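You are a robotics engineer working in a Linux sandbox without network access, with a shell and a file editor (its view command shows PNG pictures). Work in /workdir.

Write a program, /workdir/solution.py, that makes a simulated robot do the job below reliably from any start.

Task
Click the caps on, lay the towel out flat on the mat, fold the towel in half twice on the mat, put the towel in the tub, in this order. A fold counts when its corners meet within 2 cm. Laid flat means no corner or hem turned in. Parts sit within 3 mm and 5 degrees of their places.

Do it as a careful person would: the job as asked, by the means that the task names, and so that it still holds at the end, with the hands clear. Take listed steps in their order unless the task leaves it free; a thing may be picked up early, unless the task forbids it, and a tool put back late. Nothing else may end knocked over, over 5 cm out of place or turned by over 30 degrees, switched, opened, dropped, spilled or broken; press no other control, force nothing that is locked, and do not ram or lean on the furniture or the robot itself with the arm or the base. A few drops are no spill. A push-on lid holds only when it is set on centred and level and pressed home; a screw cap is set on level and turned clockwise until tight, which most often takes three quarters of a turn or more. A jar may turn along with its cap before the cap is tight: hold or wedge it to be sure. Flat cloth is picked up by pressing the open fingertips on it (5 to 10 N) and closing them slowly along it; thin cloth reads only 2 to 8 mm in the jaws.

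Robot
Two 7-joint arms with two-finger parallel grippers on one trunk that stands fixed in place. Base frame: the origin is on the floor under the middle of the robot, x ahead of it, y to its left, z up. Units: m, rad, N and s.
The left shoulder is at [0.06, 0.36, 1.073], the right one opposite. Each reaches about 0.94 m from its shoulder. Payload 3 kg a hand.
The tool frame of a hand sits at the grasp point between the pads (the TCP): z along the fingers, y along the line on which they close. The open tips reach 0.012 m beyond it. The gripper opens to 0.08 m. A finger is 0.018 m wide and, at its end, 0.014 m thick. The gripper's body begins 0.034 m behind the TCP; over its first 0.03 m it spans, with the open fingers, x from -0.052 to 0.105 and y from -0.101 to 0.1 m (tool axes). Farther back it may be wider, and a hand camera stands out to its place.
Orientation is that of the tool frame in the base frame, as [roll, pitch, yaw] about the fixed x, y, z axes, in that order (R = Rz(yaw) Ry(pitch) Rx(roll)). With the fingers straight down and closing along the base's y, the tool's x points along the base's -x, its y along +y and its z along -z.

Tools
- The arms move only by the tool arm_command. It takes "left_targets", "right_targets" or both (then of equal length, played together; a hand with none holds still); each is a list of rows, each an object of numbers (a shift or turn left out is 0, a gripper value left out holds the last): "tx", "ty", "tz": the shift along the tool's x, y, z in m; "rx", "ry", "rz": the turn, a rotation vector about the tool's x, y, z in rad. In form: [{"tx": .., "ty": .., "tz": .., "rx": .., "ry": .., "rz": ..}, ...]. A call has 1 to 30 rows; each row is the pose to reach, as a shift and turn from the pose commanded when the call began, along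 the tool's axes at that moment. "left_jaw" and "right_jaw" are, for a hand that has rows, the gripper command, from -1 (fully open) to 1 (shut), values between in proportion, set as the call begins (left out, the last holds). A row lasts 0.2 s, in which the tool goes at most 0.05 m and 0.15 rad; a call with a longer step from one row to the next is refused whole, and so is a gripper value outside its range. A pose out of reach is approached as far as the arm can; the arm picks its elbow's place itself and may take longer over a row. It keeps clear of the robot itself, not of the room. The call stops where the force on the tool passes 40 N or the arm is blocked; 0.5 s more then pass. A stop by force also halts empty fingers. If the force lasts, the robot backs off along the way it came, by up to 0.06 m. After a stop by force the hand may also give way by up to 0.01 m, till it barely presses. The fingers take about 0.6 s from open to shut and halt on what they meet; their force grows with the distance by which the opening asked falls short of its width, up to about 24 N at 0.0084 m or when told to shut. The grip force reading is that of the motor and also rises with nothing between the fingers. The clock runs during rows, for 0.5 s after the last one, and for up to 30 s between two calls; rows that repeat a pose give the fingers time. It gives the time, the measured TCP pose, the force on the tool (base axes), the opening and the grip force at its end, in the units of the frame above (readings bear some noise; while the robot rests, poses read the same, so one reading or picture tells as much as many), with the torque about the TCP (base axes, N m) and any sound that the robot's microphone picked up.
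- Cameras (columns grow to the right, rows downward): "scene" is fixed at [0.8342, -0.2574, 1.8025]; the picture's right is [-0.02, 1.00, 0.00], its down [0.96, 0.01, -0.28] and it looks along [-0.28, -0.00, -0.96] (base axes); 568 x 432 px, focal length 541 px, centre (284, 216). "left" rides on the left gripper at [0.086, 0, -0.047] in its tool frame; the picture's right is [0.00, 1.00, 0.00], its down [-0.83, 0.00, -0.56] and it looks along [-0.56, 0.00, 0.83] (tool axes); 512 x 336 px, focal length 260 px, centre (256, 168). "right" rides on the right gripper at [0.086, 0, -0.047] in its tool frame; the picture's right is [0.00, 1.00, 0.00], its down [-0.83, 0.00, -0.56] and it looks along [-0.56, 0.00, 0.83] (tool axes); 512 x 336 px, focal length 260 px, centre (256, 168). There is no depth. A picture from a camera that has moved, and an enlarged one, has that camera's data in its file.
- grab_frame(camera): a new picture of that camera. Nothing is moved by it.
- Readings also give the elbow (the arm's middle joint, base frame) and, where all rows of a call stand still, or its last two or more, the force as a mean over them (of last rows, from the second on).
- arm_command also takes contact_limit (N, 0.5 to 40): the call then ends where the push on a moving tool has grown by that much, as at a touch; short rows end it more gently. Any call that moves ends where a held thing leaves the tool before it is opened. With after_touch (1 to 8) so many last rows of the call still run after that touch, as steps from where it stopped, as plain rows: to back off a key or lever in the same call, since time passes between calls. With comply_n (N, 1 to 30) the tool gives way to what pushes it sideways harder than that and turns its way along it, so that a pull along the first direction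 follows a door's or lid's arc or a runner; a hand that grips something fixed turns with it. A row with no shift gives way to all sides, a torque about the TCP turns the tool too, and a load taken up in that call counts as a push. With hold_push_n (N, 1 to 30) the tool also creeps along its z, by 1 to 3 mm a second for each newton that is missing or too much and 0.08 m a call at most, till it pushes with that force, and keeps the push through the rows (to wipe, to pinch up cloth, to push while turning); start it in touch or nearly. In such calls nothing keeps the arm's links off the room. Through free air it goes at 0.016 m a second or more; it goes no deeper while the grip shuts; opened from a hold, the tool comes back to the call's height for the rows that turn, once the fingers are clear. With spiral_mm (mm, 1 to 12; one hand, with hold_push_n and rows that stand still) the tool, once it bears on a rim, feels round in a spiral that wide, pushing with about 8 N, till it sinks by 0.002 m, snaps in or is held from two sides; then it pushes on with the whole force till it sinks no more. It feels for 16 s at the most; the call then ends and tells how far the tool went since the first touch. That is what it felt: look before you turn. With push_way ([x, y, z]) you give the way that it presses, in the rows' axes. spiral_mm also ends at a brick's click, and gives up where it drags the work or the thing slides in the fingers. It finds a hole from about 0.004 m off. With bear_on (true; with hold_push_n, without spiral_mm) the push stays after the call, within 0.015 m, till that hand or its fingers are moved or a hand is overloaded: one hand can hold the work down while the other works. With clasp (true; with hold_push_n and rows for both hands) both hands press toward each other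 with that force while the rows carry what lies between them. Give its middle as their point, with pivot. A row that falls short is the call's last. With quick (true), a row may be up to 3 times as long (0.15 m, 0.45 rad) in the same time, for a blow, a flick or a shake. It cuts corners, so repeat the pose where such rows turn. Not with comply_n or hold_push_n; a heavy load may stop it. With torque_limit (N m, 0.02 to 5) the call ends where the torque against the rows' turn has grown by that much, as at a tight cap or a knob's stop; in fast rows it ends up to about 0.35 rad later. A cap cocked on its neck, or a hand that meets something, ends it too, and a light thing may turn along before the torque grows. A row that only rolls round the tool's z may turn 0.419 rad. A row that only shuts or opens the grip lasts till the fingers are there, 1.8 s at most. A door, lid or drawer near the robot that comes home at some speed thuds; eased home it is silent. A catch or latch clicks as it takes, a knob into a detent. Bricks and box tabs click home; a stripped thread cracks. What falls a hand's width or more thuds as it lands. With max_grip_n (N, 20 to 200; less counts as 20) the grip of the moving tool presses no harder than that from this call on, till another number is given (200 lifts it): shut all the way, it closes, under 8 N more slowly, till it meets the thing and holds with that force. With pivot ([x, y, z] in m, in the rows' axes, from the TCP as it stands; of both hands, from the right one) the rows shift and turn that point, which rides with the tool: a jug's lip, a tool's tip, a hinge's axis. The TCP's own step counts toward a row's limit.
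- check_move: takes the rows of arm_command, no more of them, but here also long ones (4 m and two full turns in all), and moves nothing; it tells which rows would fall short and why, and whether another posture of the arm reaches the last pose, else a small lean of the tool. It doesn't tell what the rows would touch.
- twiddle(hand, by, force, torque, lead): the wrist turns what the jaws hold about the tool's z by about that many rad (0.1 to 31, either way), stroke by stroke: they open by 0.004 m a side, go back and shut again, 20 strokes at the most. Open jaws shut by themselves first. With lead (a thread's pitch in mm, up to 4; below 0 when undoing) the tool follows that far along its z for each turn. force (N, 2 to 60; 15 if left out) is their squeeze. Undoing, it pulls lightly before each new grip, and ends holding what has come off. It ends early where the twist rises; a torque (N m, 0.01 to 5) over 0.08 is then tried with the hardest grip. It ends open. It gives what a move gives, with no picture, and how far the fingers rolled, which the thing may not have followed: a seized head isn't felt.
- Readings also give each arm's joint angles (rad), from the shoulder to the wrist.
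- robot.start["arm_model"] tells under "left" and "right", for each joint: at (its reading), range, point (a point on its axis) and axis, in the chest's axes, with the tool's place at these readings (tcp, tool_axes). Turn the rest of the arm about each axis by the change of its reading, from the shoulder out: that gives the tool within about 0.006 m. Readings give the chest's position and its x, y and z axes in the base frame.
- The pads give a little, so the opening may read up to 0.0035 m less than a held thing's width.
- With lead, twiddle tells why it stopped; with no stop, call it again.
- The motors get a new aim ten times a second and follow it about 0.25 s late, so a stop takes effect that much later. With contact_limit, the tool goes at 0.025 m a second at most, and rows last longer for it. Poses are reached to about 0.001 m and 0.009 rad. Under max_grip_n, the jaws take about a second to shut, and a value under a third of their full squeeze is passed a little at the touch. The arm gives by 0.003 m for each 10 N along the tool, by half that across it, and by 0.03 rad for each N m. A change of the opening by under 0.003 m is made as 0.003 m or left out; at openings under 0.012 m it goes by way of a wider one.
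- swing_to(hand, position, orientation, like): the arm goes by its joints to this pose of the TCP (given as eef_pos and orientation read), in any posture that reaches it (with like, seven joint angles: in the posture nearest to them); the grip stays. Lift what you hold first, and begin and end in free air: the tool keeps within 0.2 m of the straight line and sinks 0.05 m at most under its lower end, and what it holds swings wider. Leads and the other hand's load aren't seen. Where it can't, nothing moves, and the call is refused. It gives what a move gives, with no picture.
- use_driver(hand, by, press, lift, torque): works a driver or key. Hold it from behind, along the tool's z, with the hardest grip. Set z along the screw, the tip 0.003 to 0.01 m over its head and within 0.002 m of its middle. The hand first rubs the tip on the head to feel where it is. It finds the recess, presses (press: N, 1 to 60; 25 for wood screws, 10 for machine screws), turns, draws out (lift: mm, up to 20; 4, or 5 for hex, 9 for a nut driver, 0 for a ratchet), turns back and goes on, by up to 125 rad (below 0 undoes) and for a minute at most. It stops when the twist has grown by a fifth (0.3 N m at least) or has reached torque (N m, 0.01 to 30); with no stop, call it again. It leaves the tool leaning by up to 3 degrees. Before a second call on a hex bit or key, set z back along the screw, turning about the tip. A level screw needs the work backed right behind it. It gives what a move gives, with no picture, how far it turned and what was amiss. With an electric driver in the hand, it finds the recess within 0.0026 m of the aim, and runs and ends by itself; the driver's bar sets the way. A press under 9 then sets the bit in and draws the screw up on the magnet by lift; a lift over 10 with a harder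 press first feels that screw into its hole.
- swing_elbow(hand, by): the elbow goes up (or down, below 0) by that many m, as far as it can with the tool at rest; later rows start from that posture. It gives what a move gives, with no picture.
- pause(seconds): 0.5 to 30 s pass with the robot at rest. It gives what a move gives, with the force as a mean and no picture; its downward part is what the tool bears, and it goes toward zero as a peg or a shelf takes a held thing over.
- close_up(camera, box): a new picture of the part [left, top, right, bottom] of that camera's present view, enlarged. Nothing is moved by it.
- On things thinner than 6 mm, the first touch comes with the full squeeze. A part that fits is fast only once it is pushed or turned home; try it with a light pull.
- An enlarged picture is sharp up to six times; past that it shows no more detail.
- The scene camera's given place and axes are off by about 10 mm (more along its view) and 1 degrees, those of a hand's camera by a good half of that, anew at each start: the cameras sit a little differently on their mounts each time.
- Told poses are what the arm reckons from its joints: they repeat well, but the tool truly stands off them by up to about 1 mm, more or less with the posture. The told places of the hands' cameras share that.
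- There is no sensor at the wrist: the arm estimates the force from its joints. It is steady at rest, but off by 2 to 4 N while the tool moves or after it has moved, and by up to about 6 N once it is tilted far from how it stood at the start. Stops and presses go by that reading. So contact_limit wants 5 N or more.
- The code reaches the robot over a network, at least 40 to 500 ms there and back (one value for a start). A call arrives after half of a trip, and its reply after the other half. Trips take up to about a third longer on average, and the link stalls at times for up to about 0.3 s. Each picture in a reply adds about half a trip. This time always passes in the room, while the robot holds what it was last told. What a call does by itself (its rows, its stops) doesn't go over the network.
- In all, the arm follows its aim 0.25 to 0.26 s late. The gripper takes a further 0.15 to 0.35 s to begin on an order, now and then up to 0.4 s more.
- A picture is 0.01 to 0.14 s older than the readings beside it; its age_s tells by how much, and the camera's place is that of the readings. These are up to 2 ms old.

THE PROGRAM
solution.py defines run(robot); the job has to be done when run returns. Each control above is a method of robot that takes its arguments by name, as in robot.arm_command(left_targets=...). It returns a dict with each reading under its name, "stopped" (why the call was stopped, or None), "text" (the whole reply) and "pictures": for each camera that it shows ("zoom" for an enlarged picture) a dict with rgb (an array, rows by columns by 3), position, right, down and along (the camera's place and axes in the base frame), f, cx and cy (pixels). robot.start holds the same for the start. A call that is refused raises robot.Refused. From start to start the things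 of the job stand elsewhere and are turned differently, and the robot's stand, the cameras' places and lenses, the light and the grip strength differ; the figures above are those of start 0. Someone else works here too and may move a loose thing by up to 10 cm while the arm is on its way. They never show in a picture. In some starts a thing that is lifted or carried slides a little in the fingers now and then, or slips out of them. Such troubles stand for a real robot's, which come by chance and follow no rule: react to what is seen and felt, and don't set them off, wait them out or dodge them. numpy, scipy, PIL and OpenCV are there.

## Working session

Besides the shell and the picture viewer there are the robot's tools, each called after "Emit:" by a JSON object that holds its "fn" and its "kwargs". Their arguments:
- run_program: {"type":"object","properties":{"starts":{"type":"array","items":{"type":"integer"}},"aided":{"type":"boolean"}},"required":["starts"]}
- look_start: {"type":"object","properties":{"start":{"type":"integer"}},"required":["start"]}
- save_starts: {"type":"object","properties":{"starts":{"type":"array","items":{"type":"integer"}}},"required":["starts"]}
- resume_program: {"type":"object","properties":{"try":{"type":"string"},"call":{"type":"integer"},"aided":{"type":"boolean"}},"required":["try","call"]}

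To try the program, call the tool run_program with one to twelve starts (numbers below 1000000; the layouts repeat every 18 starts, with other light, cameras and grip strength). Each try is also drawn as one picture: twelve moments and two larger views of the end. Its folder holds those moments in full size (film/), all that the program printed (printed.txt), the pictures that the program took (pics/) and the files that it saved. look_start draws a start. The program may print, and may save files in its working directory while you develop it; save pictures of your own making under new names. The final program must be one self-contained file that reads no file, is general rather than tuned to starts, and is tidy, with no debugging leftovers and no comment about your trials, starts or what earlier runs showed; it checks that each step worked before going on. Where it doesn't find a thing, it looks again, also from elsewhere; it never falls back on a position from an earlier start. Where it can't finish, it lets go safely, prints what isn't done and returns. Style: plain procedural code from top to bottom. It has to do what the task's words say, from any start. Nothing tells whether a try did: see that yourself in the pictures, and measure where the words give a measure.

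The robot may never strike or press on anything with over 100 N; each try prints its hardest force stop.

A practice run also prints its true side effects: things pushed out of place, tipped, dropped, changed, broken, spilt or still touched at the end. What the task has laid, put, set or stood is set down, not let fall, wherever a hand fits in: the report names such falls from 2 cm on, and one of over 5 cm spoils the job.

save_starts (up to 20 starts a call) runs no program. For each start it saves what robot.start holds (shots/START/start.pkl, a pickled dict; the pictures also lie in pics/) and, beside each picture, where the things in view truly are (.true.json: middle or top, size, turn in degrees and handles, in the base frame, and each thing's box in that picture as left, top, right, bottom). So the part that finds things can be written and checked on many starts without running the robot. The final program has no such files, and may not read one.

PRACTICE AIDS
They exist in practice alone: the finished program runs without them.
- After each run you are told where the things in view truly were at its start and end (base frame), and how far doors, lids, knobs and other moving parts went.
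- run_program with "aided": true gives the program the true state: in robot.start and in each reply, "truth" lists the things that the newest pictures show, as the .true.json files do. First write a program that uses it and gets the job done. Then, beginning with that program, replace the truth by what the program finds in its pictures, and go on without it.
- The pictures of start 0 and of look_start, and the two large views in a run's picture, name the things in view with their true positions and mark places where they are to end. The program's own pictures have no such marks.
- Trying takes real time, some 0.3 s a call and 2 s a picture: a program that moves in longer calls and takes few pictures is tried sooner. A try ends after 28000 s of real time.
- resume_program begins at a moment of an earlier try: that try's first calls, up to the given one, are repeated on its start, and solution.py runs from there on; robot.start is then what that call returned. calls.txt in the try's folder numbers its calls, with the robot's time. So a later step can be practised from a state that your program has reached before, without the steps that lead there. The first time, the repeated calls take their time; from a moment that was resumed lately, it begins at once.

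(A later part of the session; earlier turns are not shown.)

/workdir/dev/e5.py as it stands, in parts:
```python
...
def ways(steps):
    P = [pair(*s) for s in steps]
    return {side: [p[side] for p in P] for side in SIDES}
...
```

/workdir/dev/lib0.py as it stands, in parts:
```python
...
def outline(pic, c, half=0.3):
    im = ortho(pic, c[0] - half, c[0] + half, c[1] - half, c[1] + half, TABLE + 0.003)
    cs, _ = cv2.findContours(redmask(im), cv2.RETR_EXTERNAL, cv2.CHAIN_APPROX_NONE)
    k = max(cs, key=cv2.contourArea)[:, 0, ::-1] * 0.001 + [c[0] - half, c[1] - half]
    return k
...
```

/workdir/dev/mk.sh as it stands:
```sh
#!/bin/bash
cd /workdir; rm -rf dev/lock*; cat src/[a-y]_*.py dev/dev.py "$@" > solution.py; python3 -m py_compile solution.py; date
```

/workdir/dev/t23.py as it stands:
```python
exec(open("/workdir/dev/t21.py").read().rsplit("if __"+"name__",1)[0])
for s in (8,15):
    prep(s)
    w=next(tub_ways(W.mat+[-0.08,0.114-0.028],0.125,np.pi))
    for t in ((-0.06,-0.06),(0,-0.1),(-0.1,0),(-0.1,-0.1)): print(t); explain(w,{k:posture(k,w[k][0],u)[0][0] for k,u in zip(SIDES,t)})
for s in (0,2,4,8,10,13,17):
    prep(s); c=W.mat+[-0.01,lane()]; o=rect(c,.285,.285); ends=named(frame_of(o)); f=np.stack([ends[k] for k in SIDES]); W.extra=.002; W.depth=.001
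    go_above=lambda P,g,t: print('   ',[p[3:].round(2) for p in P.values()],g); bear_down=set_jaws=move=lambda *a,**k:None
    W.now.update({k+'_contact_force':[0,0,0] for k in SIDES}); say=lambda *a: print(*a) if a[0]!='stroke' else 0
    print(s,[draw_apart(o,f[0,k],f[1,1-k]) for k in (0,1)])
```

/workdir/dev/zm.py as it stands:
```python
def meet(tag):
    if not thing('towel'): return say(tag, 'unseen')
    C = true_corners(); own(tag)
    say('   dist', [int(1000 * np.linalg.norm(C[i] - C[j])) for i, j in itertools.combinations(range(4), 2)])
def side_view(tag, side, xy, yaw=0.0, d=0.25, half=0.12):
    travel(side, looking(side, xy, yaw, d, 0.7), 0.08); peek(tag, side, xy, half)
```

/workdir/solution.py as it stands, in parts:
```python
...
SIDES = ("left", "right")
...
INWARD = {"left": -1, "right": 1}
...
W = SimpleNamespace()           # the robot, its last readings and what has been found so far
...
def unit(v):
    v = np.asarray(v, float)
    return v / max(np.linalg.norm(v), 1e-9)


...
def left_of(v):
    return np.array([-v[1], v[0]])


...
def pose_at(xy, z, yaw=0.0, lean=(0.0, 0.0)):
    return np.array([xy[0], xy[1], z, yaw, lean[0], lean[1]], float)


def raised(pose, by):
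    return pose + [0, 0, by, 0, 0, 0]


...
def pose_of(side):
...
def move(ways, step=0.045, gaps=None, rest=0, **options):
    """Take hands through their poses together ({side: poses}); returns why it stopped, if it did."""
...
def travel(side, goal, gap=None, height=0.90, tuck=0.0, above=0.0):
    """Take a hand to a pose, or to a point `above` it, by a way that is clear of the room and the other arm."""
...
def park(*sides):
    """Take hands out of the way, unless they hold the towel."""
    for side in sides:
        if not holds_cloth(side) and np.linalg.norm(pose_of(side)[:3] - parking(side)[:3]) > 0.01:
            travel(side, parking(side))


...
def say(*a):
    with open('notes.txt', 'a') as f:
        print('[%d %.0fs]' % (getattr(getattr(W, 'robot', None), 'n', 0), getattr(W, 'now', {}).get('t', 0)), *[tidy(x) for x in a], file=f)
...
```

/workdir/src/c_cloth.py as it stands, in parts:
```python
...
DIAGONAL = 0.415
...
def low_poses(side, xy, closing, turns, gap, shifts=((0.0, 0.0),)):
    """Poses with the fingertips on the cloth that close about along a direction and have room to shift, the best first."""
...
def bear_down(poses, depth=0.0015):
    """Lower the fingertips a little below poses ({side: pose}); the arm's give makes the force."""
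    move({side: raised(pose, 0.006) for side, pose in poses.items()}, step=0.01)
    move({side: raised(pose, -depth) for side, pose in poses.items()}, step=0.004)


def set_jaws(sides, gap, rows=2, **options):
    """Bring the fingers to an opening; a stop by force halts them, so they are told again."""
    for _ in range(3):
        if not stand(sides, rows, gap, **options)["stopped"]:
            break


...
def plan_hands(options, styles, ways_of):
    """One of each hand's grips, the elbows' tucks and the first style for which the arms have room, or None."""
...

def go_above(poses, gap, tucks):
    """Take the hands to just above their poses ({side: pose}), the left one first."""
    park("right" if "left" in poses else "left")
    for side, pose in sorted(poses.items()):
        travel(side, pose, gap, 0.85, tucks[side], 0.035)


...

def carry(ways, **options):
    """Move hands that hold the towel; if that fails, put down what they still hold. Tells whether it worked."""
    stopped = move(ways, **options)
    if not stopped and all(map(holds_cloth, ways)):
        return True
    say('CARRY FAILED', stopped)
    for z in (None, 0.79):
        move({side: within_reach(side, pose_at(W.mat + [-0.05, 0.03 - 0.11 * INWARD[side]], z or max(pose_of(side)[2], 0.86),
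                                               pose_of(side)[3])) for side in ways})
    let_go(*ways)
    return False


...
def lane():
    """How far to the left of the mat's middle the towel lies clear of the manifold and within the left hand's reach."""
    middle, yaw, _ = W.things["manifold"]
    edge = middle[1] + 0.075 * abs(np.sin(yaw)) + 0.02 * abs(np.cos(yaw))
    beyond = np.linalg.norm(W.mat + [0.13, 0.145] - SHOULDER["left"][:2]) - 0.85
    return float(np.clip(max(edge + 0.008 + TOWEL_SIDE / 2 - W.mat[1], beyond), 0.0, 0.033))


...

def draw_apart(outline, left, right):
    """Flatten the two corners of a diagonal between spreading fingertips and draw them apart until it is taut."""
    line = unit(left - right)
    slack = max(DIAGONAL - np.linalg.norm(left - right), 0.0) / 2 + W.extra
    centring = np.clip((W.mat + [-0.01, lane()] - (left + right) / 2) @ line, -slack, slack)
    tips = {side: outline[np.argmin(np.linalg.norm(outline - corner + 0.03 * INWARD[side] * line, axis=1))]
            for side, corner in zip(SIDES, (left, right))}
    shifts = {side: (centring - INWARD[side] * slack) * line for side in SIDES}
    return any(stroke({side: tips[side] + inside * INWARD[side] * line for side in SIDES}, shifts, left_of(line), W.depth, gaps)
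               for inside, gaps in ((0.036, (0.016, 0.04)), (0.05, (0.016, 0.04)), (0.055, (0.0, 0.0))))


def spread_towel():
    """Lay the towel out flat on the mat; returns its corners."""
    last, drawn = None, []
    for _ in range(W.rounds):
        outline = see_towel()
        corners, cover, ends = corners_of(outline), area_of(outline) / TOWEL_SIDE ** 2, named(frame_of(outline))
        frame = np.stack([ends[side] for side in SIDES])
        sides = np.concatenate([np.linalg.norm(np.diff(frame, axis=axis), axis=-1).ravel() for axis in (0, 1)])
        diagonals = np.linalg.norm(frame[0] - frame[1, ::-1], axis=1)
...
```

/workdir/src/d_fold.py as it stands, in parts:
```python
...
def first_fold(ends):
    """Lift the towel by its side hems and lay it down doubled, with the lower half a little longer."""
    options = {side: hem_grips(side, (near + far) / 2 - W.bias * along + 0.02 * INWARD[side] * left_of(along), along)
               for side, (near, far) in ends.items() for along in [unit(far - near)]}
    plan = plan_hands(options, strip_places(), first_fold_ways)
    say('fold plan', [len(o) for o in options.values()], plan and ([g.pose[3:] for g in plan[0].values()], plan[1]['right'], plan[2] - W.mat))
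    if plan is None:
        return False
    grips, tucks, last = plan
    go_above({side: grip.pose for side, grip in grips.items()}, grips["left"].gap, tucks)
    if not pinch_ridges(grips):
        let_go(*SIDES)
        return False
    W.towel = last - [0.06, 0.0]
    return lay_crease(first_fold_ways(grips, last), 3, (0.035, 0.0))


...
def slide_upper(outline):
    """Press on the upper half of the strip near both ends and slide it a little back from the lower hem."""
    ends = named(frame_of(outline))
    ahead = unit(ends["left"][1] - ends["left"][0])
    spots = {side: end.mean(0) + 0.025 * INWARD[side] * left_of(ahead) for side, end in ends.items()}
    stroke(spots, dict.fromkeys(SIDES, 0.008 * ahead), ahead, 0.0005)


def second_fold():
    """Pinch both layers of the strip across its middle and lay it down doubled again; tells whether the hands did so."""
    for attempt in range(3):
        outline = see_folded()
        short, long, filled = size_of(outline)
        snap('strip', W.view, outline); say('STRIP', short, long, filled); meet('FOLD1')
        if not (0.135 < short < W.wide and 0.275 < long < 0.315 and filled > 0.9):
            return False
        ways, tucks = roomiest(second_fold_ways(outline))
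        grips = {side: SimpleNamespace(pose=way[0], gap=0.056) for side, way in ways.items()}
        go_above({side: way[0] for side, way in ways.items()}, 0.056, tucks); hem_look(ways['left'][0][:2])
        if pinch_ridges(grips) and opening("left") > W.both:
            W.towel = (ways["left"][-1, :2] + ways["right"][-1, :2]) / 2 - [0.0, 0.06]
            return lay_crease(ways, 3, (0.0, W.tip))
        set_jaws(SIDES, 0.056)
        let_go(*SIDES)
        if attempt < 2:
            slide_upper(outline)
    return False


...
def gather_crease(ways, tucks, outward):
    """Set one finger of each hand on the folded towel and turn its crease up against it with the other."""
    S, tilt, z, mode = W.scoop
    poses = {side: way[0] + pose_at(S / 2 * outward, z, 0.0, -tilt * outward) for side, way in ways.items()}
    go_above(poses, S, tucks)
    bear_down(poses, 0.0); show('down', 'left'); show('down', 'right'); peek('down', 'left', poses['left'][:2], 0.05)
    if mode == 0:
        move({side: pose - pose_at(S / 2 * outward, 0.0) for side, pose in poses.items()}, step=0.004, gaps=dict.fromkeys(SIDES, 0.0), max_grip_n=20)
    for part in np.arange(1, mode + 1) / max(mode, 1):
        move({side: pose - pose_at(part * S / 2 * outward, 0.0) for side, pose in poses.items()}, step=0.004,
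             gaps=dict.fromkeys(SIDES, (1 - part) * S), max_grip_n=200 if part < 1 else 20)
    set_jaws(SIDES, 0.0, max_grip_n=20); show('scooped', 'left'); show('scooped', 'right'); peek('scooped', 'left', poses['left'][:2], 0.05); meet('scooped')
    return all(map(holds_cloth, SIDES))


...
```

```bash
cd /workdir && python3 - <<'EOF'
p='src/c_cloth.py'; s=open(p).read()
old=s[s.index('def go_above('):s.index('def carry(')]
s=s.replace(old,'''def go_above(grips, tucks):
    """Take the hands to just above their grips ({side: grip}), the left one first."""
    park("right")
    for side in SIDES:
        travel(side, grips[side].pose, grips[side].gap, 0.85, tucks[side], 0.035)


def presses_at(side, xy, shift, across=None):
    """Ways to press on the cloth and shift it: with the fingers shut, or a little open across a line."""
    turns = (0.0, 0.4, -0.4, 0.8, -0.8, 1.2, -1.2, 1.57) if across is None else (0.0, 0.2, -0.2, 0.4, -0.4)
    return [SimpleNamespace(pose=pose, gap=0.0 if across is None else 0.016, shift=pose_at(shift, 0.0))
            for pose in low_poses(side, xy, left_of(shift if across is None else across), turns, 0.04, [(0.0, 0.0), shift])]


def stroke(options, depth):
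    """Press with both hands, spread the fingers that are open and shift them; tells whether the hands could."""
    plan = plan_hands(options, [None], lambda grips, _: {side: [grip.pose, grip.pose + grip.shift] for side, grip in grips.items()})
    if plan is None:
        say('NO STROKE', [len(o) for o in options.values()])
        return False
    grips, tucks, _ = plan
    go_above(grips, tucks)
    bear_down({side: grip.pose for side, grip in grips.items()}, depth)
    if any(grip.gap for grip in grips.values()):
        set_jaws([side for side in SIDES if grips[side].gap], 0.04, max_grip_n=20)
    move({side: pose_of(side) + grips[side].shift for side in SIDES}, step=0.004)
    say('stroke', *['%s y%.1f l%.1f g%d s%d F%s' % (side[0], g.pose[3], np.linalg.norm(g.pose[4:]), 1000 * g.gap, 1000 * np.linalg.norm(g.shift), np.round(W.now[side + '_contact_force'])) for side, g in grips.items()])
    move({side: raised(pose_of(side), 0.05) for side in SIDES})
    return True


''')
old=s[s.index('def draw_apart('):s.index('def spread_towel(')]
s=s.replace(old,'''def draw_apart(outline, left, right):
    """Flatten the two corners of a diagonal between spreading fingertips and draw them apart until it is taut."""
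    line, options = unit(left - right), {}
    slack = max(DIAGONAL - np.linalg.norm(left - right), 0.0) / 2 + W.extra
    centring = np.clip((W.mat + [-0.01, lane()] - (left + right) / 2) @ line, -slack, slack) * line
    for side, corner, out in (("left", left, line), ("right", right, -line)):
        tip, shift = outline[np.argmin(np.linalg.norm(outline - corner - 0.03 * out, axis=1))], centring + slack * out
        options[side] = presses_at(side, tip - 0.036 * out, shift, line) + presses_at(side, tip - 0.05 * out, shift)
    return stroke(options, W.depth)


''')
s=s.replace('''low_poses(side, xy, left_of(shift if across is None else across), turns''','''low_poses(side, xy, (0.0, 1.0) if across is None else left_of(across), turns''')
open(p,'w').write(s)
p='src/d_fold.py'; s=open(p).read()
s=s.replace('''    spots = {side: end.mean(0) + 0.025 * INWARD[side] * left_of(ahead) for side, end in ends.items()}
    stroke(spots, dict.fromkeys(SIDES, 0.008 * ahead), ahead, 0.0005)
''','''    stroke({side: presses_at(side, end.mean(0) + 0.025 * INWARD[side] * left_of(ahead), 0.008 * ahead) for side, end in ends.items()}, 0.0005)
''')
s=s.replace('''go_above({side: grip.pose for side, grip in grips.items()}, grips["left"].gap, tucks)''','go_above(grips, tucks)')
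s=s.replace('''go_above({side: way[0] for side, way in ways.items()}, 0.056, tucks)''','go_above(grips, tucks)')
s=s.replace('''go_above(poses, S, tucks)''','go_above({side: SimpleNamespace(pose=pose, gap=S) for side, pose in poses.items()}, tucks)')
open(p,'w').write(s)
p='dev/t23.py'; s=open(p).read()
s=s.replace("for s in (8,15):","for s in ():").replace("lambda P,g,t: print('   ',[p[3:].round(2) for p in P.values()],g)","lambda P,t: print('   ',[(p.pose[3:].round(2),p.gap) for p in P.values()])")
open(p,'w').write(s)
EOF
python3 dev/t23.py; bash dev/mk.sh dev/zm.py dev/w3.py; python3 -m pyflakes solution.py 2>/dev/null | head
```

```text
    [(array([-0.79,  0.  , -0.  ]), 0.016), (array([-0.79,  0.  , -0.  ]), 0.016)]
    [(array([-0. ,  0.4, -0. ]), 0.0), (array([0.79, 0.  , 0.  ]), 0.016)]
0 [True, True]
    [(array([-0.99, -0.11,  0.17]), 0.016), (array([ 2.36, -0.  ,  0.  ]), 0.016)]
    [(array([-2.36, -0.  , -0.  ]), 0.016), (array([ 1.19, -0.15, -0.37]), 0.016)]
2 [True, True]
    [(array([-0.79,  0.  , -0.  ]), 0.016), (array([-0.79,  0.  , -0.  ]), 0.016)]
    [(array([-3.14,  0.6 ,  0.  ]), 0.0), (array([0.79, 0.  , 0.  ]), 0.016)]
4 [True, True]
    [(array([-0.79,  0.  , -0.  ]), 0.016), (array([-0.79,  0.  , -0.  ]), 0.016)]
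    [(array([-2.36, -0.  , -0.  ]), 0.016), (array([0.79, 0.  , 0.  ]), 0.016)]
8 [True, True]
    [(array([-0.79, -0.28,  0.28]), 0.016), (array([-0.79, -0.14,  0.14]), 0.016)]
    [(array([-3.14,  0.6 ,  0.  ]), 0.0), (array([0.79, 0.  , 0.  ]), 0.016)]
10 [True, True]
    [(array([-0.79, -0.14,  0.14]), 0.016), (array([ 2.16,  0.06, -0.08]), 0.016)]
    [(array([-2.36, -0.  , -0.  ]), 0.016), (array([0.79, 0.  , 0.  ]), 0.016)]
13 [True, True]
    [(array([-0.79,  0.  , -0.  ]), 0.016), (array([ 2.36, -0.  ,  0.  ]), 0.016)]
    [(array([-2.36,  0.07,  0.07]), 0.016), (array([0.79, 0.  , 0.  ]), 0.016)]
17 [True, True]
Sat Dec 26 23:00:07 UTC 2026
```

Emit:
{"fn": "run_program", "kwargs": {"starts": [0,1,2,4,5,6,8,10,11,12,13,17], "aided": true}}

```text
start 0: the program ran to its end; ended at 437 s after 220 calls; force stops 0; side effects: none; picture: runs/062_start0/film.png
truly, at the start (base frame, m): glue manifold middle [0.608, -0.524, 0.763], turned 174.0 degrees; yellow port cap middle [0.719, -0.497, 0.749], turned -79.0 degrees; yellow port cap middle [0.585, -0.6, 0.749], turned -129.0 degrees; yellow port cap middle [0.468, -0.465, 0.749], turned 120.0 degrees; yellow port cap middle [0.453, -0.558, 0.749], turned -37.0 degrees; towel middle [0.77, 0.027, 0.756], its own corners [[0.745, 0.028, 0.741], [0.714, -0.04, 0.756], [0.729, 0.003, 0.777], [0.832, 0.138, 0.741]], 28% lying open; mat top [0.64, -0.255, 0.741], turned -90.0 degrees; tub middle [0.54, 0.07, 0.765], turned -90.0 degrees; burnt screen middle [0.89, -0.095, 0.765], turned -90.0 degrees; new screen middle [0.875, -0.155, 0.765], turned -90.0 degrees; screen retainer middle [0.92, -0.035, 0.745], turned -90.0 degrees
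truly, at the end (base frame, m): glue manifold middle [0.608, -0.524, 0.763], turned 174.0 degrees; yellow port cap middle [0.719, -0.497, 0.749], turned -79.0 degrees; yellow port cap middle [0.585, -0.6, 0.749], turned -129.0 degrees; yellow port cap middle [0.468, -0.465, 0.749], turned 120.0 degrees; yellow port cap middle [0.453, -0.558, 0.749], turned -37.0 degrees; towel middle [0.618, -0.26, 0.743], its own corners [[0.764, -0.124, 0.742], [0.479, -0.112, 0.742], [0.471, -0.384, 0.754], [0.762, -0.413, 0.742]], 95% lying open; mat top [0.64, -0.255, 0.741], turned -90.0 degrees; tub top [0.54, 0.07, 0.744], turned -90.0 degrees; tub middle [0.54, 0.07, 0.765], turned -90.0 degrees; new screen middle [0.875, -0.155, 0.765], turned -90.0 degrees; burnt screen middle [0.89, -0.095, 0.765], turned -90.0 degrees; glue filter base middle [0.895, -0.27, 0.803], turned -90.0 degrees

start 1: the program ran to its end; ended at 370 s after 216 calls; force stops 2, the hardest at 40 N; side effects: none; picture: runs/062_start1/film.png
truly, at the start (base frame, m): glue manifold middle [0.603, -0.413, 0.763], turned -91.0 degrees; yellow port cap middle [0.523, -0.399, 0.749], turned -16.0 degrees; yellow port cap middle [0.415, -0.439, 0.749], turned 48.0 degrees; yellow port cap middle [0.362, -0.449, 0.749], turned -148.0 degrees; yellow port cap middle [0.371, -0.409, 0.749], turned 178.0 degrees; towel middle [0.683, 0.158, 0.756], its own corners [[0.659, 0.152, 0.741], [0.666, 0.093, 0.78], [0.669, 0.089, 0.774], [0.68, 0.276, 0.741]], 28% lying open; mat top [0.54, -0.155, 0.741], turned -90.0 degrees; tub top [0.44, 0.17, 0.744], turned -90.0 degrees; tub middle [0.44, 0.17, 0.765], turned -90.0 degrees; scrap tray middle [0.72, -0.425, 0.755], turned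 -90.0 degrees; filter bell middle [0.785, -0.295, 0.777], turned -90.0 degrees; black thumb nut middle [0.815, -0.36, 0.749], turned -90.0 degrees; rubber stamp middle [0.49, 0.455, 0.918], turned -90.0 degrees; burnt screen middle [0.79, 0.005, 0.765], turned -90.0 degrees; new screen middle [0.775, -0.055, 0.765], turned -90.0 degrees; test record slip middle [0.375, 0.44, 0.881], its own corners [[0.325, 0.474, 0.88], [0.325, 0.406, 0.881], [0.425, 0.406, 0.88], [0.425, 0.474, 0.88]], 100% lying open
truly, at the end (base frame, m): glue manifold middle [0.603, -0.413, 0.763], turned -91.0 degrees; yellow port cap middle [0.523, -0.399, 0.749], turned -16.0 degrees; yellow port cap middle [0.415, -0.439, 0.749], turned 48.0 degrees; yellow port cap middle [0.362, -0.449, 0.749], turned -148.0 degrees; yellow port cap middle [0.371, -0.409, 0.749], turned 178.0 degrees; towel middle [0.53, -0.147, 0.742], its own corners [[0.385, -0.287, 0.746], [0.674, -0.296, 0.745], [0.673, -0.003, 0.742], [0.378, 0.0, 0.742]], 98% lying open; mat top [0.54, -0.155, 0.741], turned -90.0 degrees; tub top [0.44, 0.17, 0.744], turned -90.0 degrees; test record slip middle [0.375, 0.44, 0.881], its own corners [[0.325, 0.474, 0.88], [0.325, 0.406, 0.881], [0.425, 0.406, 0.88], [0.425, 0.474, 0.88]], 100% lying open; rubber stamp middle [0.49, 0.455, 0.918], turned -90.0 degrees; tub middle [0.44, 0.17, 0.765], turned -90.0 degrees; new screen middle [0.775, -0.055, 0.765], turned -90.0 degrees; burnt screen middle [0.79, 0.005, 0.765], turned -90.0 degrees; glue filter base middle [0.795, -0.17, 0.803], turned -90.0 degrees

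start 2: the program ran to its end; ended at 306 s after 171 calls; force stops 0; side effects: none; picture: runs/062_start2/film.png
truly, at the start (base frame, m): glue manifold middle [0.472, -0.353, 0.764], turned -76.0 degrees; yellow port cap middle [0.345, -0.493, 0.749], turned -166.0 degrees; yellow port cap middle [0.463, -0.461, 0.749], turned 159.0 degrees; yellow port cap middle [0.516, -0.494, 0.749], turned -116.0 degrees; yellow port cap middle [0.598, -0.404, 0.749], turned 155.0 degrees; towel middle [0.661, 0.234, 0.758], its own corners [[0.644, 0.229, 0.741], [0.655, 0.162, 0.757], [0.633, 0.174, 0.763], [0.666, 0.358, 0.741]], 26% lying open; mat top [0.54, -0.155, 0.741], turned -90.0 degrees; tub top [0.44, 0.17, 0.744], turned -90.0 degrees; tub middle [0.44, 0.17, 0.765], turned -90.0 degrees; scrap tray middle [0.72, -0.425, 0.755], turned -90.0 degrees; filter bell middle [0.785, -0.295, 0.777], turned -90.0 degrees
truly, at the end (base frame, m): glue manifold middle [0.472, -0.353, 0.764], turned -76.0 degrees; yellow port cap middle [0.345, -0.493, 0.749], turned -166.0 degrees; yellow port cap middle [0.463, -0.461, 0.749], turned 159.0 degrees; yellow port cap middle [0.516, -0.494, 0.749], turned -116.0 degrees; yellow port cap middle [0.598, -0.404, 0.749], turned 155.0 degrees; towel middle [0.459, -0.123, 0.745], its own corners [[0.397, -0.259, 0.751], [0.404, -0.271, 0.742], [0.395, 0.021, 0.742], [0.386, 0.005, 0.748]], 47% lying open; mat top [0.54, -0.155, 0.741], turned -90.0 degrees; tub top [0.44, 0.17, 0.744], turned -90.0 degrees; test record slip middle [0.375, 0.44, 0.881], its own corners [[0.325, 0.474, 0.88], [0.325, 0.406, 0.881], [0.425, 0.406, 0.88], [0.425, 0.474, 0.88]], 100% lying open; tub middle [0.44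, 0.17, 0.765], turned -90.0 degrees

start 4: the program ran to its end; ended at 405 s after 208 calls; force stops 0; side effects: none; picture: runs/062_start4/film.png
truly, at the start (base frame, m): glue manifold middle [0.511, -0.686, 0.763], turned -92.0 degrees; yellow port cap middle [0.326, -0.628, 0.749], turned 34.0 degrees; yellow port cap middle [0.4, -0.68, 0.749], turned -173.0 degrees; yellow port cap middle [0.38, -0.747, 0.749], turned 62.0 degrees; yellow port cap middle [0.321, -0.747, 0.749], turned 97.0 degrees; towel middle [0.605, -0.123, 0.755], its own corners [[0.588, -0.118, 0.741], [0.568, -0.193, 0.743], [0.555, -0.166, 0.759], [0.669, -0.017, 0.741]], 28% lying open; mat top [0.49, -0.405, 0.741], turned -90.0 degrees; tub top [0.39, -0.08, 0.744], turned -90.0 degrees; burnt screen middle [0.74, -0.245, 0.765], turned -90.0 degrees; tub middle [0.39, -0.08, 0.765], turned -90.0 degrees; screen retainer middle [0.77, -0.185, 0.745], turned -90.0 degrees; new screen middle [0.725, -0.305, 0.765], turned -90.0 degrees; filter bell middle [0.735, -0.545, 0.777], turned -90.0 degrees; glue filter base middle [0.745, -0.42, 0.803], turned -90.0 degrees; scrap tray middle [0.67, -0.675, 0.755], turned -90.0 degrees
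truly, at the end (base frame, m): glue manifold middle [0.511, -0.686, 0.763], turned -92.0 degrees; yellow port cap middle [0.326, -0.628, 0.749], turned 34.0 degrees; yellow port cap middle [0.4, -0.68, 0.749], turned -173.0 degrees; yellow port cap middle [0.38, -0.747, 0.749], turned 62.0 degrees; yellow port cap middle [0.321, -0.747, 0.749], turned 97.0 degrees; towel middle [0.416, -0.403, 0.745], its own corners [[0.354, -0.533, 0.744], [0.354, -0.545, 0.742], [0.338, -0.276, 0.742], [0.365, -0.264, 0.742]], 46% lying open; mat top [0.49, -0.405, 0.741], turned -90.0 degrees; tub top [0.39, -0.08, 0.744], turned -90.0 degrees; test record slip middle [0.325, 0.19, 0.881], its own corners [[0.275, 0.224, 0.88], [0.275, 0.156, 0.881], [0.375, 0.156, 0.88], [0.375, 0.224, 0.88]], 100% lying open; test record slip middle [0.329, 0.262, 0.881], its own corners [[0.279, 0.296, 0.88], [0.279, 0.228, 0.88], [0.379, 0.228, 0.88], [0.379, 0.296, 0.88]], 100% lying open; tub middle [0.39, -0.08, 0.765], turned -90.0 degrees; filter bell middle [0.735, -0.545, 0.777], turned -90.0 degrees

start 5: the program ran to its end; ended at 409 s after 245 calls; force stops 2, the hardest at 40 N; side effects: none; picture: runs/062_start5/film.png
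truly, at the start (base frame, m): glue manifold middle [0.558, -0.52, 0.763], turned 146.0 degrees; yellow port cap middle [0.441, -0.486, 0.749], turned 22.0 degrees; yellow port cap middle [0.448, -0.55, 0.749], turned -56.0 degrees; yellow port cap middle [0.367, -0.464, 0.749], turned -34.0 degrees; yellow port cap middle [0.37, -0.515, 0.749], turned 44.0 degrees; towel middle [0.698, 0.085, 0.755], its own corners [[0.678, 0.092, 0.741], [0.652, 0.017, 0.745], [0.658, 0.039, 0.749], [0.776, 0.183, 0.741]], 29% lying open; mat top [0.54, -0.255, 0.741], turned -90.0 degrees; tub top [0.44, 0.07, 0.744], turned -90.0 degrees; new screen middle [0.775, -0.155, 0.765], turned -90.0 degrees; burnt screen middle [0.79, -0.095, 0.765], turned -90.0 degrees; tub middle [0.44, 0.07, 0.765], turned -90.0 degrees; screen retainer middle [0.82, -0.035, 0.745], turned -90.0 degrees; glue filter base middle [0.795, -0.27, 0.803], turned -90.0 degrees; filter bell middle [0.785, -0.395, 0.777], turned -90.0 degrees
truly, at the end (base frame, m): glue manifold middle [0.558, -0.52, 0.763], turned 146.0 degrees; yellow port cap middle [0.441, -0.486, 0.749], turned 22.0 degrees; yellow port cap middle [0.448, -0.55, 0.749], turned -56.0 degrees; yellow port cap middle [0.367, -0.464, 0.749], turned -34.0 degrees; yellow port cap middle [0.37, -0.515, 0.749], turned 44.0 degrees; towel middle [0.522, -0.249, 0.743], its own corners [[0.672, -0.391, 0.746], [0.38, -0.399, 0.744], [0.368, -0.114, 0.746], [0.66, -0.095, 0.746]], 98% lying open; mat top [0.54, -0.255, 0.741], turned -90.0 degrees; tub top [0.44, 0.07, 0.744], turned -90.0 degrees; test record slip middle [0.375, 0.34, 0.881], its own corners [[0.325, 0.374, 0.88], [0.325, 0.306, 0.881], [0.425, 0.306, 0.88], [0.425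, 0.374, 0.88]], 100% lying open; rubber stamp middle [0.49, 0.355, 0.918], turned -90.0 degrees; test record slip middle [0.379, 0.412, 0.881], its own corners [[0.329, 0.446, 0.88], [0.329, 0.378, 0.88], [0.429, 0.378, 0.88], [0.429, 0.446, 0.88]], 100% lying open; ink pad middle [0.485, 0.455, 0.886], turned -88.0 degrees; bronze bush middle [0.59, 0.435, 0.912], slid to 0.0 (shut 0.0, open 0.01); stem guide block middle [0.59, 0.435, 0.895], turned -96.0 degrees; tub middle [0.44, 0.07, 0.765], turned -90.0 degrees; new screen middle [0.775, -0.155, 0.765], turned -90.0 degrees
truly, parts that move: bronze bush slides from 0 (shut) to 10 (open) mm: 0 at the start, 0 to 0 on the way, 0 at the end

start 6: the program ran to its end; ended at 367 s after 197 calls; force stops 5, the hardest at 40 N; side effects: none; picture: runs/062_start6/film.png
truly, at the start (base frame, m): glue manifold middle [0.509, -0.645, 0.763], turned -156.0 degrees; yellow port cap middle [0.399, -0.646, 0.749], turned 127.0 degrees; yellow port cap middle [0.591, -0.726, 0.749], turned -78.0 degrees; yellow port cap middle [0.301, -0.748, 0.749], turned 177.0 degrees; yellow port cap middle [0.512, -0.74, 0.749], turned -138.0 degrees; towel middle [0.624, -0.042, 0.755], its own corners [[0.601, -0.036, 0.741], [0.562, -0.103, 0.748], [0.595, -0.05, 0.765], [0.691, 0.048, 0.741]], 28% lying open; mat top [0.49, -0.405, 0.741], turned -90.0 degrees; tub top [0.39, -0.08, 0.744], turned -90.0 degrees; tub middle [0.39, -0.08, 0.765], turned -90.0 degrees; burnt screen middle [0.74, -0.245, 0.765], turned -90.0 degrees; screen retainer middle [0.77, -0.185, 0.745], turned -90.0 degrees; new screen middle [0.725, -0.305, 0.765], turned -90.0 degrees; test record slip middle [0.329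, 0.262, 0.881], its own corners [[0.279, 0.296, 0.88], [0.279, 0.228, 0.88], [0.379, 0.228, 0.88], [0.379, 0.296, 0.88]], 100% lying open
truly, at the end (base frame, m): glue manifold middle [0.509, -0.645, 0.763], turned -156.0 degrees; yellow port cap middle [0.399, -0.646, 0.749], turned 127.0 degrees; yellow port cap middle [0.591, -0.726, 0.749], turned -78.0 degrees; yellow port cap middle [0.301, -0.748, 0.749], turned 177.0 degrees; yellow port cap middle [0.512, -0.74, 0.749], turned -138.0 degrees; towel middle [0.458, -0.41, 0.742], its own corners [[0.329, -0.559, 0.753], [0.618, -0.547, 0.743], [0.587, -0.252, 0.742], [0.329, -0.278, 0.742]], 96% lying open; mat top [0.49, -0.405, 0.741], turned -90.0 degrees; tub top [0.39, -0.08, 0.744], turned -90.0 degrees; rubber stamp middle [0.44, 0.205, 0.918], turned -90.0 degrees; test record slip middle [0.325, 0.19, 0.881], its own corners [[0.275, 0.224, 0.88], [0.275, 0.156, 0.881], [0.375, 0.156, 0.88], [0.375, 0.224, 0.88]], 100% lying open; test record slip middle [0.329, 0.262, 0.881], its own corners [[0.279, 0.296, 0.88], [0.279, 0.228, 0.88], [0.379, 0.228, 0.88], [0.379, 0.296, 0.88]], 100% lying open; tub middle [0.39, -0.08, 0.765], turned -90.0 degrees; new screen middle [0.725, -0.305, 0.765], turned -90.0 degrees; burnt screen middle [0.74, -0.245, 0.765], turned -90.0 degrees

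start 8: the program ran to its end; ended at 468 s after 230 calls; force stops 2, the hardest at 40 N; side effects: none; picture: runs/062_start8/film.png
truly, at the start (base frame, m): glue manifold middle [0.451, -0.539, 0.763], turned -9.0 degrees; yellow port cap middle [0.357, -0.612, 0.749], turned 35.0 degrees; yellow port cap middle [0.571, -0.567, 0.749], turned 46.0 degrees; yellow port cap middle [0.414, -0.646, 0.749], turned 119.0 degrees; yellow port cap middle [0.546, -0.642, 0.749], turned 9.0 degrees; towel middle [0.588, -0.02, 0.755], its own corners [[0.57, -0.016, 0.741], [0.535, -0.076, 0.755], [0.553, -0.078, 0.753], [0.633, 0.084, 0.741]], 28% lying open; mat top [0.49, -0.305, 0.741], turned -90.0 degrees; tub top [0.39, 0.02, 0.744], turned -90.0 degrees; tub middle [0.39, 0.02, 0.765], turned -90.0 degrees; rubber stamp middle [0.44, 0.305, 0.918], turned -90.0 degrees; scrap tray middle [0.67, -0.575, 0.755], turned -90.0 degrees; burnt screen middle [0.74, -0.145, 0.765], turned -90.0 degrees; filter bell middle [0.735, -0.445, 0.777], turned -90.0 degrees; new screen middle [0.725, -0.205, 0.765], turned -90.0 degrees; test record slip middle [0.325, 0.29, 0.881], its own corners [[0.275, 0.324, 0.88], [0.275, 0.256, 0.881], [0.375, 0.256, 0.88], [0.375, 0.324, 0.88]], 100% lying open; screen retainer middle [0.77, -0.085, 0.745], turned -90.0 degrees
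truly, at the end (base frame, m): glue manifold middle [0.451, -0.539, 0.763], turned -9.0 degrees; yellow port cap middle [0.357, -0.612, 0.749], turned 35.0 degrees; yellow port cap middle [0.571, -0.567, 0.749], turned 46.0 degrees; yellow port cap middle [0.414, -0.646, 0.749], turned 119.0 degrees; yellow port cap middle [0.546, -0.642, 0.749], turned 9.0 degrees; towel middle [0.413, -0.298, 0.746], its own corners [[0.364, -0.427, 0.745], [0.318, -0.405, 0.742], [0.336, -0.167, 0.742], [0.373, -0.169, 0.745]], 47% lying open; mat top [0.49, -0.305, 0.741], turned -90.0 degrees; tub top [0.39, 0.02, 0.744], turned -90.0 degrees; rubber stamp middle [0.44, 0.305, 0.918], turned -90.0 degrees; test record slip middle [0.325, 0.29, 0.881], its own corners [[0.275, 0.324, 0.88], [0.275, 0.256, 0.881], [0.375, 0.256, 0.88], [0.375, 0.324, 0.88]], 100% lying open; test record slip middle [0.329, 0.362, 0.881], its own corners [[0.279, 0.396, 0.88], [0.279, 0.328, 0.88], [0.379, 0.328, 0.88], [0.379, 0.396, 0.88]], 100% lying open; ink pad middle [0.435, 0.405, 0.886], turned -88.0 degrees; test record slip middle [0.325, 0.434, 0.881], its own corners [[0.275, 0.468, 0.88], [0.275, 0.4, 0.88], [0.375, 0.4, 0.88], [0.375, 0.468, 0.88]], 100% lying open; stem guide block middle [0.54, 0.385, 0.895], turned -96.0 degrees; tub middle [0.39, 0.02, 0.765], turned -90.0 degrees

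start 10: the program ran to its end; ended at 471 s after 243 calls; force stops 0; side effects: none; picture: runs/062_start10/film.png
truly, at the start (base frame, m): glue manifold middle [0.615, -0.501, 0.764], turned -143.0 degrees; yellow port cap middle [0.693, -0.644, 0.749], turned -116.0 degrees; yellow port cap middle [0.513, -0.521, 0.749], turned -1.0 degrees; yellow port cap middle [0.472, -0.533, 0.749], turned -5.0 degrees; yellow port cap middle [0.595, -0.611, 0.749], turned 43.0 degrees; towel middle [0.743, -0.022, 0.755], its own corners [[0.722, -0.019, 0.741], [0.71, -0.094, 0.744], [0.711, -0.079, 0.749], [0.802, 0.087, 0.741]], 29% lying open; mat top [0.64, -0.305, 0.741], turned -90.0 degrees; tub top [0.54, 0.02, 0.744], turned -90.0 degrees; tub middle [0.54, 0.02, 0.765], turned -90.0 degrees; test record slip middle [0.475, 0.29, 0.881], its own corners [[0.425, 0.324, 0.88], [0.425, 0.256, 0.881], [0.525, 0.256, 0.88], [0.525, 0.324, 0.88]], 100% lying open
truly, at the end (base frame, m): glue manifold middle [0.615, -0.501, 0.764], turned -143.0 degrees; yellow port cap middle [0.693, -0.644, 0.749], turned -116.0 degrees; yellow port cap middle [0.513, -0.521, 0.749], turned -1.0 degrees; yellow port cap middle [0.472, -0.533, 0.749], turned -5.0 degrees; yellow port cap middle [0.595, -0.611, 0.749], turned 43.0 degrees; towel middle [0.63, -0.274, 0.743], its own corners [[0.753, -0.126, 0.742], [0.486, -0.142, 0.742], [0.488, -0.424, 0.752], [0.779, -0.417, 0.742]], 96% lying open; mat top [0.64, -0.305, 0.741], turned -90.0 degrees; tub top [0.54, 0.02, 0.744], turned -90.0 degrees; test record slip middle [0.475, 0.29, 0.881], its own corners [[0.425, 0.324, 0.88], [0.425, 0.256, 0.881], [0.525, 0.256, 0.88], [0.525, 0.324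, 0.88]], 100% lying open; filter bell middle [0.885, -0.445, 0.777], turned -90.0 degrees; glue filter base middle [0.895, -0.32, 0.803], turned -90.0 degrees; new screen middle [0.875, -0.205, 0.765], turned -90.0 degrees; scrap tray middle [0.82, -0.575, 0.755], turned -90.0 degrees; tub middle [0.54, 0.02, 0.765], turned -90.0 degrees

start 11: the program ran to its end; ended at 329 s after 188 calls; force stops 0; side effects: none; picture: runs/062_start11/film.png
truly, at the start (base frame, m): glue manifold middle [0.615, -0.455, 0.763], turned 180.0 degrees; yellow port cap middle [0.508, -0.468, 0.749], turned 63.0 degrees; yellow port cap middle [0.428, -0.509, 0.749], turned -159.0 degrees; yellow port cap middle [0.672, -0.406, 0.749], turned -114.0 degrees; yellow port cap middle [0.582, -0.528, 0.749], turned 164.0 degrees; towel middle [0.732, 0.121, 0.756], its own corners [[0.71, 0.115, 0.741], [0.7, 0.067, 0.757], [0.713, 0.048, 0.754], [0.735, 0.238, 0.741]], 28% lying open; mat top [0.59, -0.205, 0.741], turned -90.0 degrees; tub top [0.49, 0.12, 0.744], turned -90.0 degrees; tub middle [0.49, 0.12, 0.765], turned -90.0 degrees; test record slip middle [0.425, 0.39, 0.881], its own corners [[0.375, 0.424, 0.88], [0.375, 0.356, 0.881], [0.475, 0.356, 0.88], [0.475, 0.424, 0.88]], 100% lying open; scrap tray middle [0.77, -0.475, 0.755], turned -90.0 degrees; filter bell middle [0.835, -0.345, 0.777], turned -90.0 degrees
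truly, at the end (base frame, m): glue manifold middle [0.615, -0.455, 0.763], turned 180.0 degrees; yellow port cap middle [0.508, -0.468, 0.749], turned 63.0 degrees; yellow port cap middle [0.428, -0.509, 0.749], turned -159.0 degrees; yellow port cap middle [0.672, -0.406, 0.749], turned -114.0 degrees; yellow port cap middle [0.582, -0.528, 0.749], turned 164.0 degrees; towel middle [0.518, -0.204, 0.745], its own corners [[0.454, -0.345, 0.743], [0.427, -0.327, 0.742], [0.458, -0.059, 0.742], [0.479, -0.057, 0.744]], 48% lying open; mat top [0.59, -0.205, 0.741], turned -90.0 degrees; tub top [0.49, 0.12, 0.744], turned -90.0 degrees; tub middle [0.49, 0.12, 0.765], turned -90.0 degrees; filter bell middle [0.835, -0.345, 0.777], turned -90.0 degrees

start 12: the program ran to its end; ended at 323 s after 165 calls; force stops 0; side effects: none; picture: runs/062_start12/film.png
truly, at the start (base frame, m): glue manifold middle [0.667, -0.472, 0.764], turned 106.0 degrees; yellow port cap middle [0.513, -0.61, 0.749], turned 20.0 degrees; yellow port cap middle [0.471, -0.577, 0.749], turned -159.0 degrees; yellow port cap middle [0.721, -0.607, 0.749], turned 66.0 degrees; yellow port cap middle [0.465, -0.48, 0.749], turned 127.0 degrees; towel middle [0.771, 0.09, 0.756], its own corners [[0.751, 0.094, 0.741], [0.723, 0.029, 0.75], [0.724, 0.036, 0.754], [0.812, 0.195, 0.741]], 26% lying open; mat top [0.64, -0.255, 0.741], turned -90.0 degrees; tub top [0.54, 0.07, 0.744], turned -90.0 degrees; tub middle [0.54, 0.07, 0.765], turned -90.0 degrees; burnt screen middle [0.89, -0.095, 0.765], turned -90.0 degrees; test record slip middle [0.475, 0.34, 0.881], its own corners [[0.425, 0.374, 0.88], [0.425, 0.306, 0.881], [0.525, 0.306, 0.88], [0.525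, 0.374, 0.88]], 100% lying open; new screen middle [0.875, -0.155, 0.765], turned -90.0 degrees; screen retainer middle [0.92, -0.035, 0.745], turned -90.0 degrees; test record slip middle [0.479, 0.412, 0.881], its own corners [[0.429, 0.446, 0.88], [0.429, 0.378, 0.88], [0.529, 0.378, 0.88], [0.529, 0.446, 0.88]], 100% lying open; scrap tray middle [0.82, -0.525, 0.755], turned -90.0 degrees
truly, at the end (base frame, m): glue manifold middle [0.667, -0.472, 0.764], turned 106.0 degrees; yellow port cap middle [0.513, -0.61, 0.749], turned 20.0 degrees; yellow port cap middle [0.471, -0.577, 0.749], turned -159.0 degrees; yellow port cap middle [0.721, -0.607, 0.749], turned 66.0 degrees; yellow port cap middle [0.465, -0.48, 0.749], turned 127.0 degrees; towel middle [0.562, -0.243, 0.745], its own corners [[0.516, -0.393, 0.747], [0.48, -0.373, 0.742], [0.501, -0.097, 0.742], [0.51, -0.103, 0.744]], 48% lying open; mat top [0.64, -0.255, 0.741], turned -90.0 degrees; tub top [0.54, 0.07, 0.744], turned -90.0 degrees; test record slip middle [0.475, 0.34, 0.881], its own corners [[0.425, 0.374, 0.88], [0.425, 0.306, 0.881], [0.525, 0.306, 0.88], [0.525, 0.374, 0.88]], 100% lying open; test record slip middle [0.479, 0.412, 0.881], its own corners [[0.429, 0.446, 0.88], [0.429, 0.378, 0.88], [0.529, 0.378, 0.88], [0.529, 0.446, 0.88]], 100% lying open; tub middle [0.54, 0.07, 0.765], turned -90.0 degrees; filter bell middle [0.885, -0.395, 0.777], turned -90.0 degrees

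start 13: the program ran to its end; ended at 374 s after 221 calls; force stops 1, the hardest at 40 N; side effects: none; picture: runs/062_start13/film.png
truly, at the start (base frame, m): glue manifold middle [0.59, -0.35, 0.764], turned -138.0 degrees; yellow port cap middle [0.32, -0.457, 0.749], turned -133.0 degrees; yellow port cap middle [0.409, -0.379, 0.749], turned -95.0 degrees; yellow port cap middle [0.572, -0.497, 0.749], turned -169.0 degrees; yellow port cap middle [0.487, -0.389, 0.749], turned -4.0 degrees; towel middle [0.668, 0.179, 0.756], its own corners [[0.645, 0.176, 0.741], [0.628, 0.117, 0.767], [0.646, 0.11, 0.758], [0.714, 0.3, 0.741]], 31% lying open; mat top [0.54, -0.155, 0.741], turned -90.0 degrees; tub top [0.44, 0.17, 0.744], turned -90.0 degrees; burnt screen middle [0.79, 0.005, 0.765], turned -90.0 degrees; new screen middle [0.775, -0.055, 0.765], turned -90.0 degrees; scrap tray middle [0.72, -0.425, 0.755], turned -90.0 degrees; tub middle [0.44, 0.17, 0.765], turned -90.0 degrees; screen retainer middle [0.82, 0.065, 0.745], turned -90.0 degrees; glue filter base middle [0.795, -0.17, 0.803], turned -90.0 degrees; filter bell middle [0.785, -0.295, 0.777], turned -90.0 degrees
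truly, at the end (base frame, m): glue manifold middle [0.59, -0.35, 0.764], turned -138.0 degrees; yellow port cap middle [0.32, -0.457, 0.749], turned -133.0 degrees; yellow port cap middle [0.409, -0.379, 0.749], turned -95.0 degrees; yellow port cap middle [0.572, -0.497, 0.749], turned -169.0 degrees; yellow port cap middle [0.487, -0.389, 0.749], turned -4.0 degrees; towel middle [0.523, -0.132, 0.743], its own corners [[0.669, -0.278, 0.742], [0.38, -0.279, 0.756], [0.377, 0.004, 0.742], [0.667, 0.02, 0.744]], 98% lying open; mat top [0.54, -0.155, 0.741], turned -90.0 degrees; tub top [0.44, 0.17, 0.744], turned -90.0 degrees; test record slip middle [0.375, 0.44, 0.881], its own corners [[0.325, 0.474, 0.88], [0.325, 0.406, 0.881], [0.425, 0.406, 0.88], [0.425, 0.474, 0.88]], 100% lying open; rubber stamp middle [0.49, 0.455, 0.918], turned -90.0 degrees; filter bell middle [0.785, -0.295, 0.777], turned -90.0 degrees; tub middle [0.44, 0.17, 0.765], turned -90.0 degrees; glue filter base middle [0.795, -0.17, 0.803], turned -90.0 degrees; press lever middle [0.788, 0.49, 1.164], turned to -0.0 degrees (shut 0.0, open 105.0); new screen middle [0.775, -0.055, 0.765], turned -90.0 degrees; scrap tray middle [0.72, -0.425, 0.755], turned -90.0 degrees
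truly, parts that move: press lever turns from 0 (shut) to 105 (open) degrees: -0 at the start, -0 to -0 on the way, -0 at the end

start 17: the program ran to its end; ended at 429 s after 214 calls; force stops 0; side effects: none; picture: runs/062_start17/film.png
truly, at the start (base frame, m): glue manifold middle [0.686, -0.446, 0.763], turned -135.0 degrees; yellow port cap middle [0.533, -0.4, 0.749], turned 4.0 degrees; yellow port cap middle [0.457, -0.408, 0.749], turned 148.0 degrees; yellow port cap middle [0.572, -0.359, 0.749], turned -165.0 degrees; yellow port cap middle [0.524, -0.499, 0.749], turned 76.0 degrees; towel middle [0.749, 0.189, 0.756], its own corners [[0.728, 0.186, 0.741], [0.739, 0.105, 0.758], [0.706, 0.155, 0.765], [0.796, 0.308, 0.741]], 28% lying open; mat top [0.64, -0.155, 0.741], turned -90.0 degrees; tub middle [0.54, 0.17, 0.765], turned -90.0 degrees; burnt screen middle [0.89, 0.005, 0.765], turned -90.0 degrees; new screen middle [0.875, -0.055, 0.765], turned -90.0 degrees; screen retainer middle [0.92, 0.065, 0.745], turned -90.0 degrees; glue filter base middle [0.895, -0.17, 0.803], turned -90.0 degrees; filter bell middle [0.885, -0.295, 0.777], turned -90.0 degrees
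truly, at the end (base frame, m): glue manifold middle [0.686, -0.446, 0.763], turned -135.0 degrees; yellow port cap middle [0.533, -0.4, 0.749], turned 4.0 degrees; yellow port cap middle [0.457, -0.408, 0.749], turned 148.0 degrees; yellow port cap middle [0.572, -0.359, 0.749], turned -165.0 degrees; yellow port cap middle [0.524, -0.499, 0.749], turned 76.0 degrees; towel middle [0.549, 0.151, 0.753], its own corners [[0.472, 0.22, 0.75], [0.465, 0.189, 0.745], [0.489, 0.173, 0.745], [0.476, 0.196, 0.75]], 26% lying open; mat top [0.64, -0.155, 0.741], turned -90.0 degrees; tub top [0.54, 0.17, 0.744], turned -90.0 degrees; tub middle [0.54, 0.17, 0.765], turned -90.0 degrees
```

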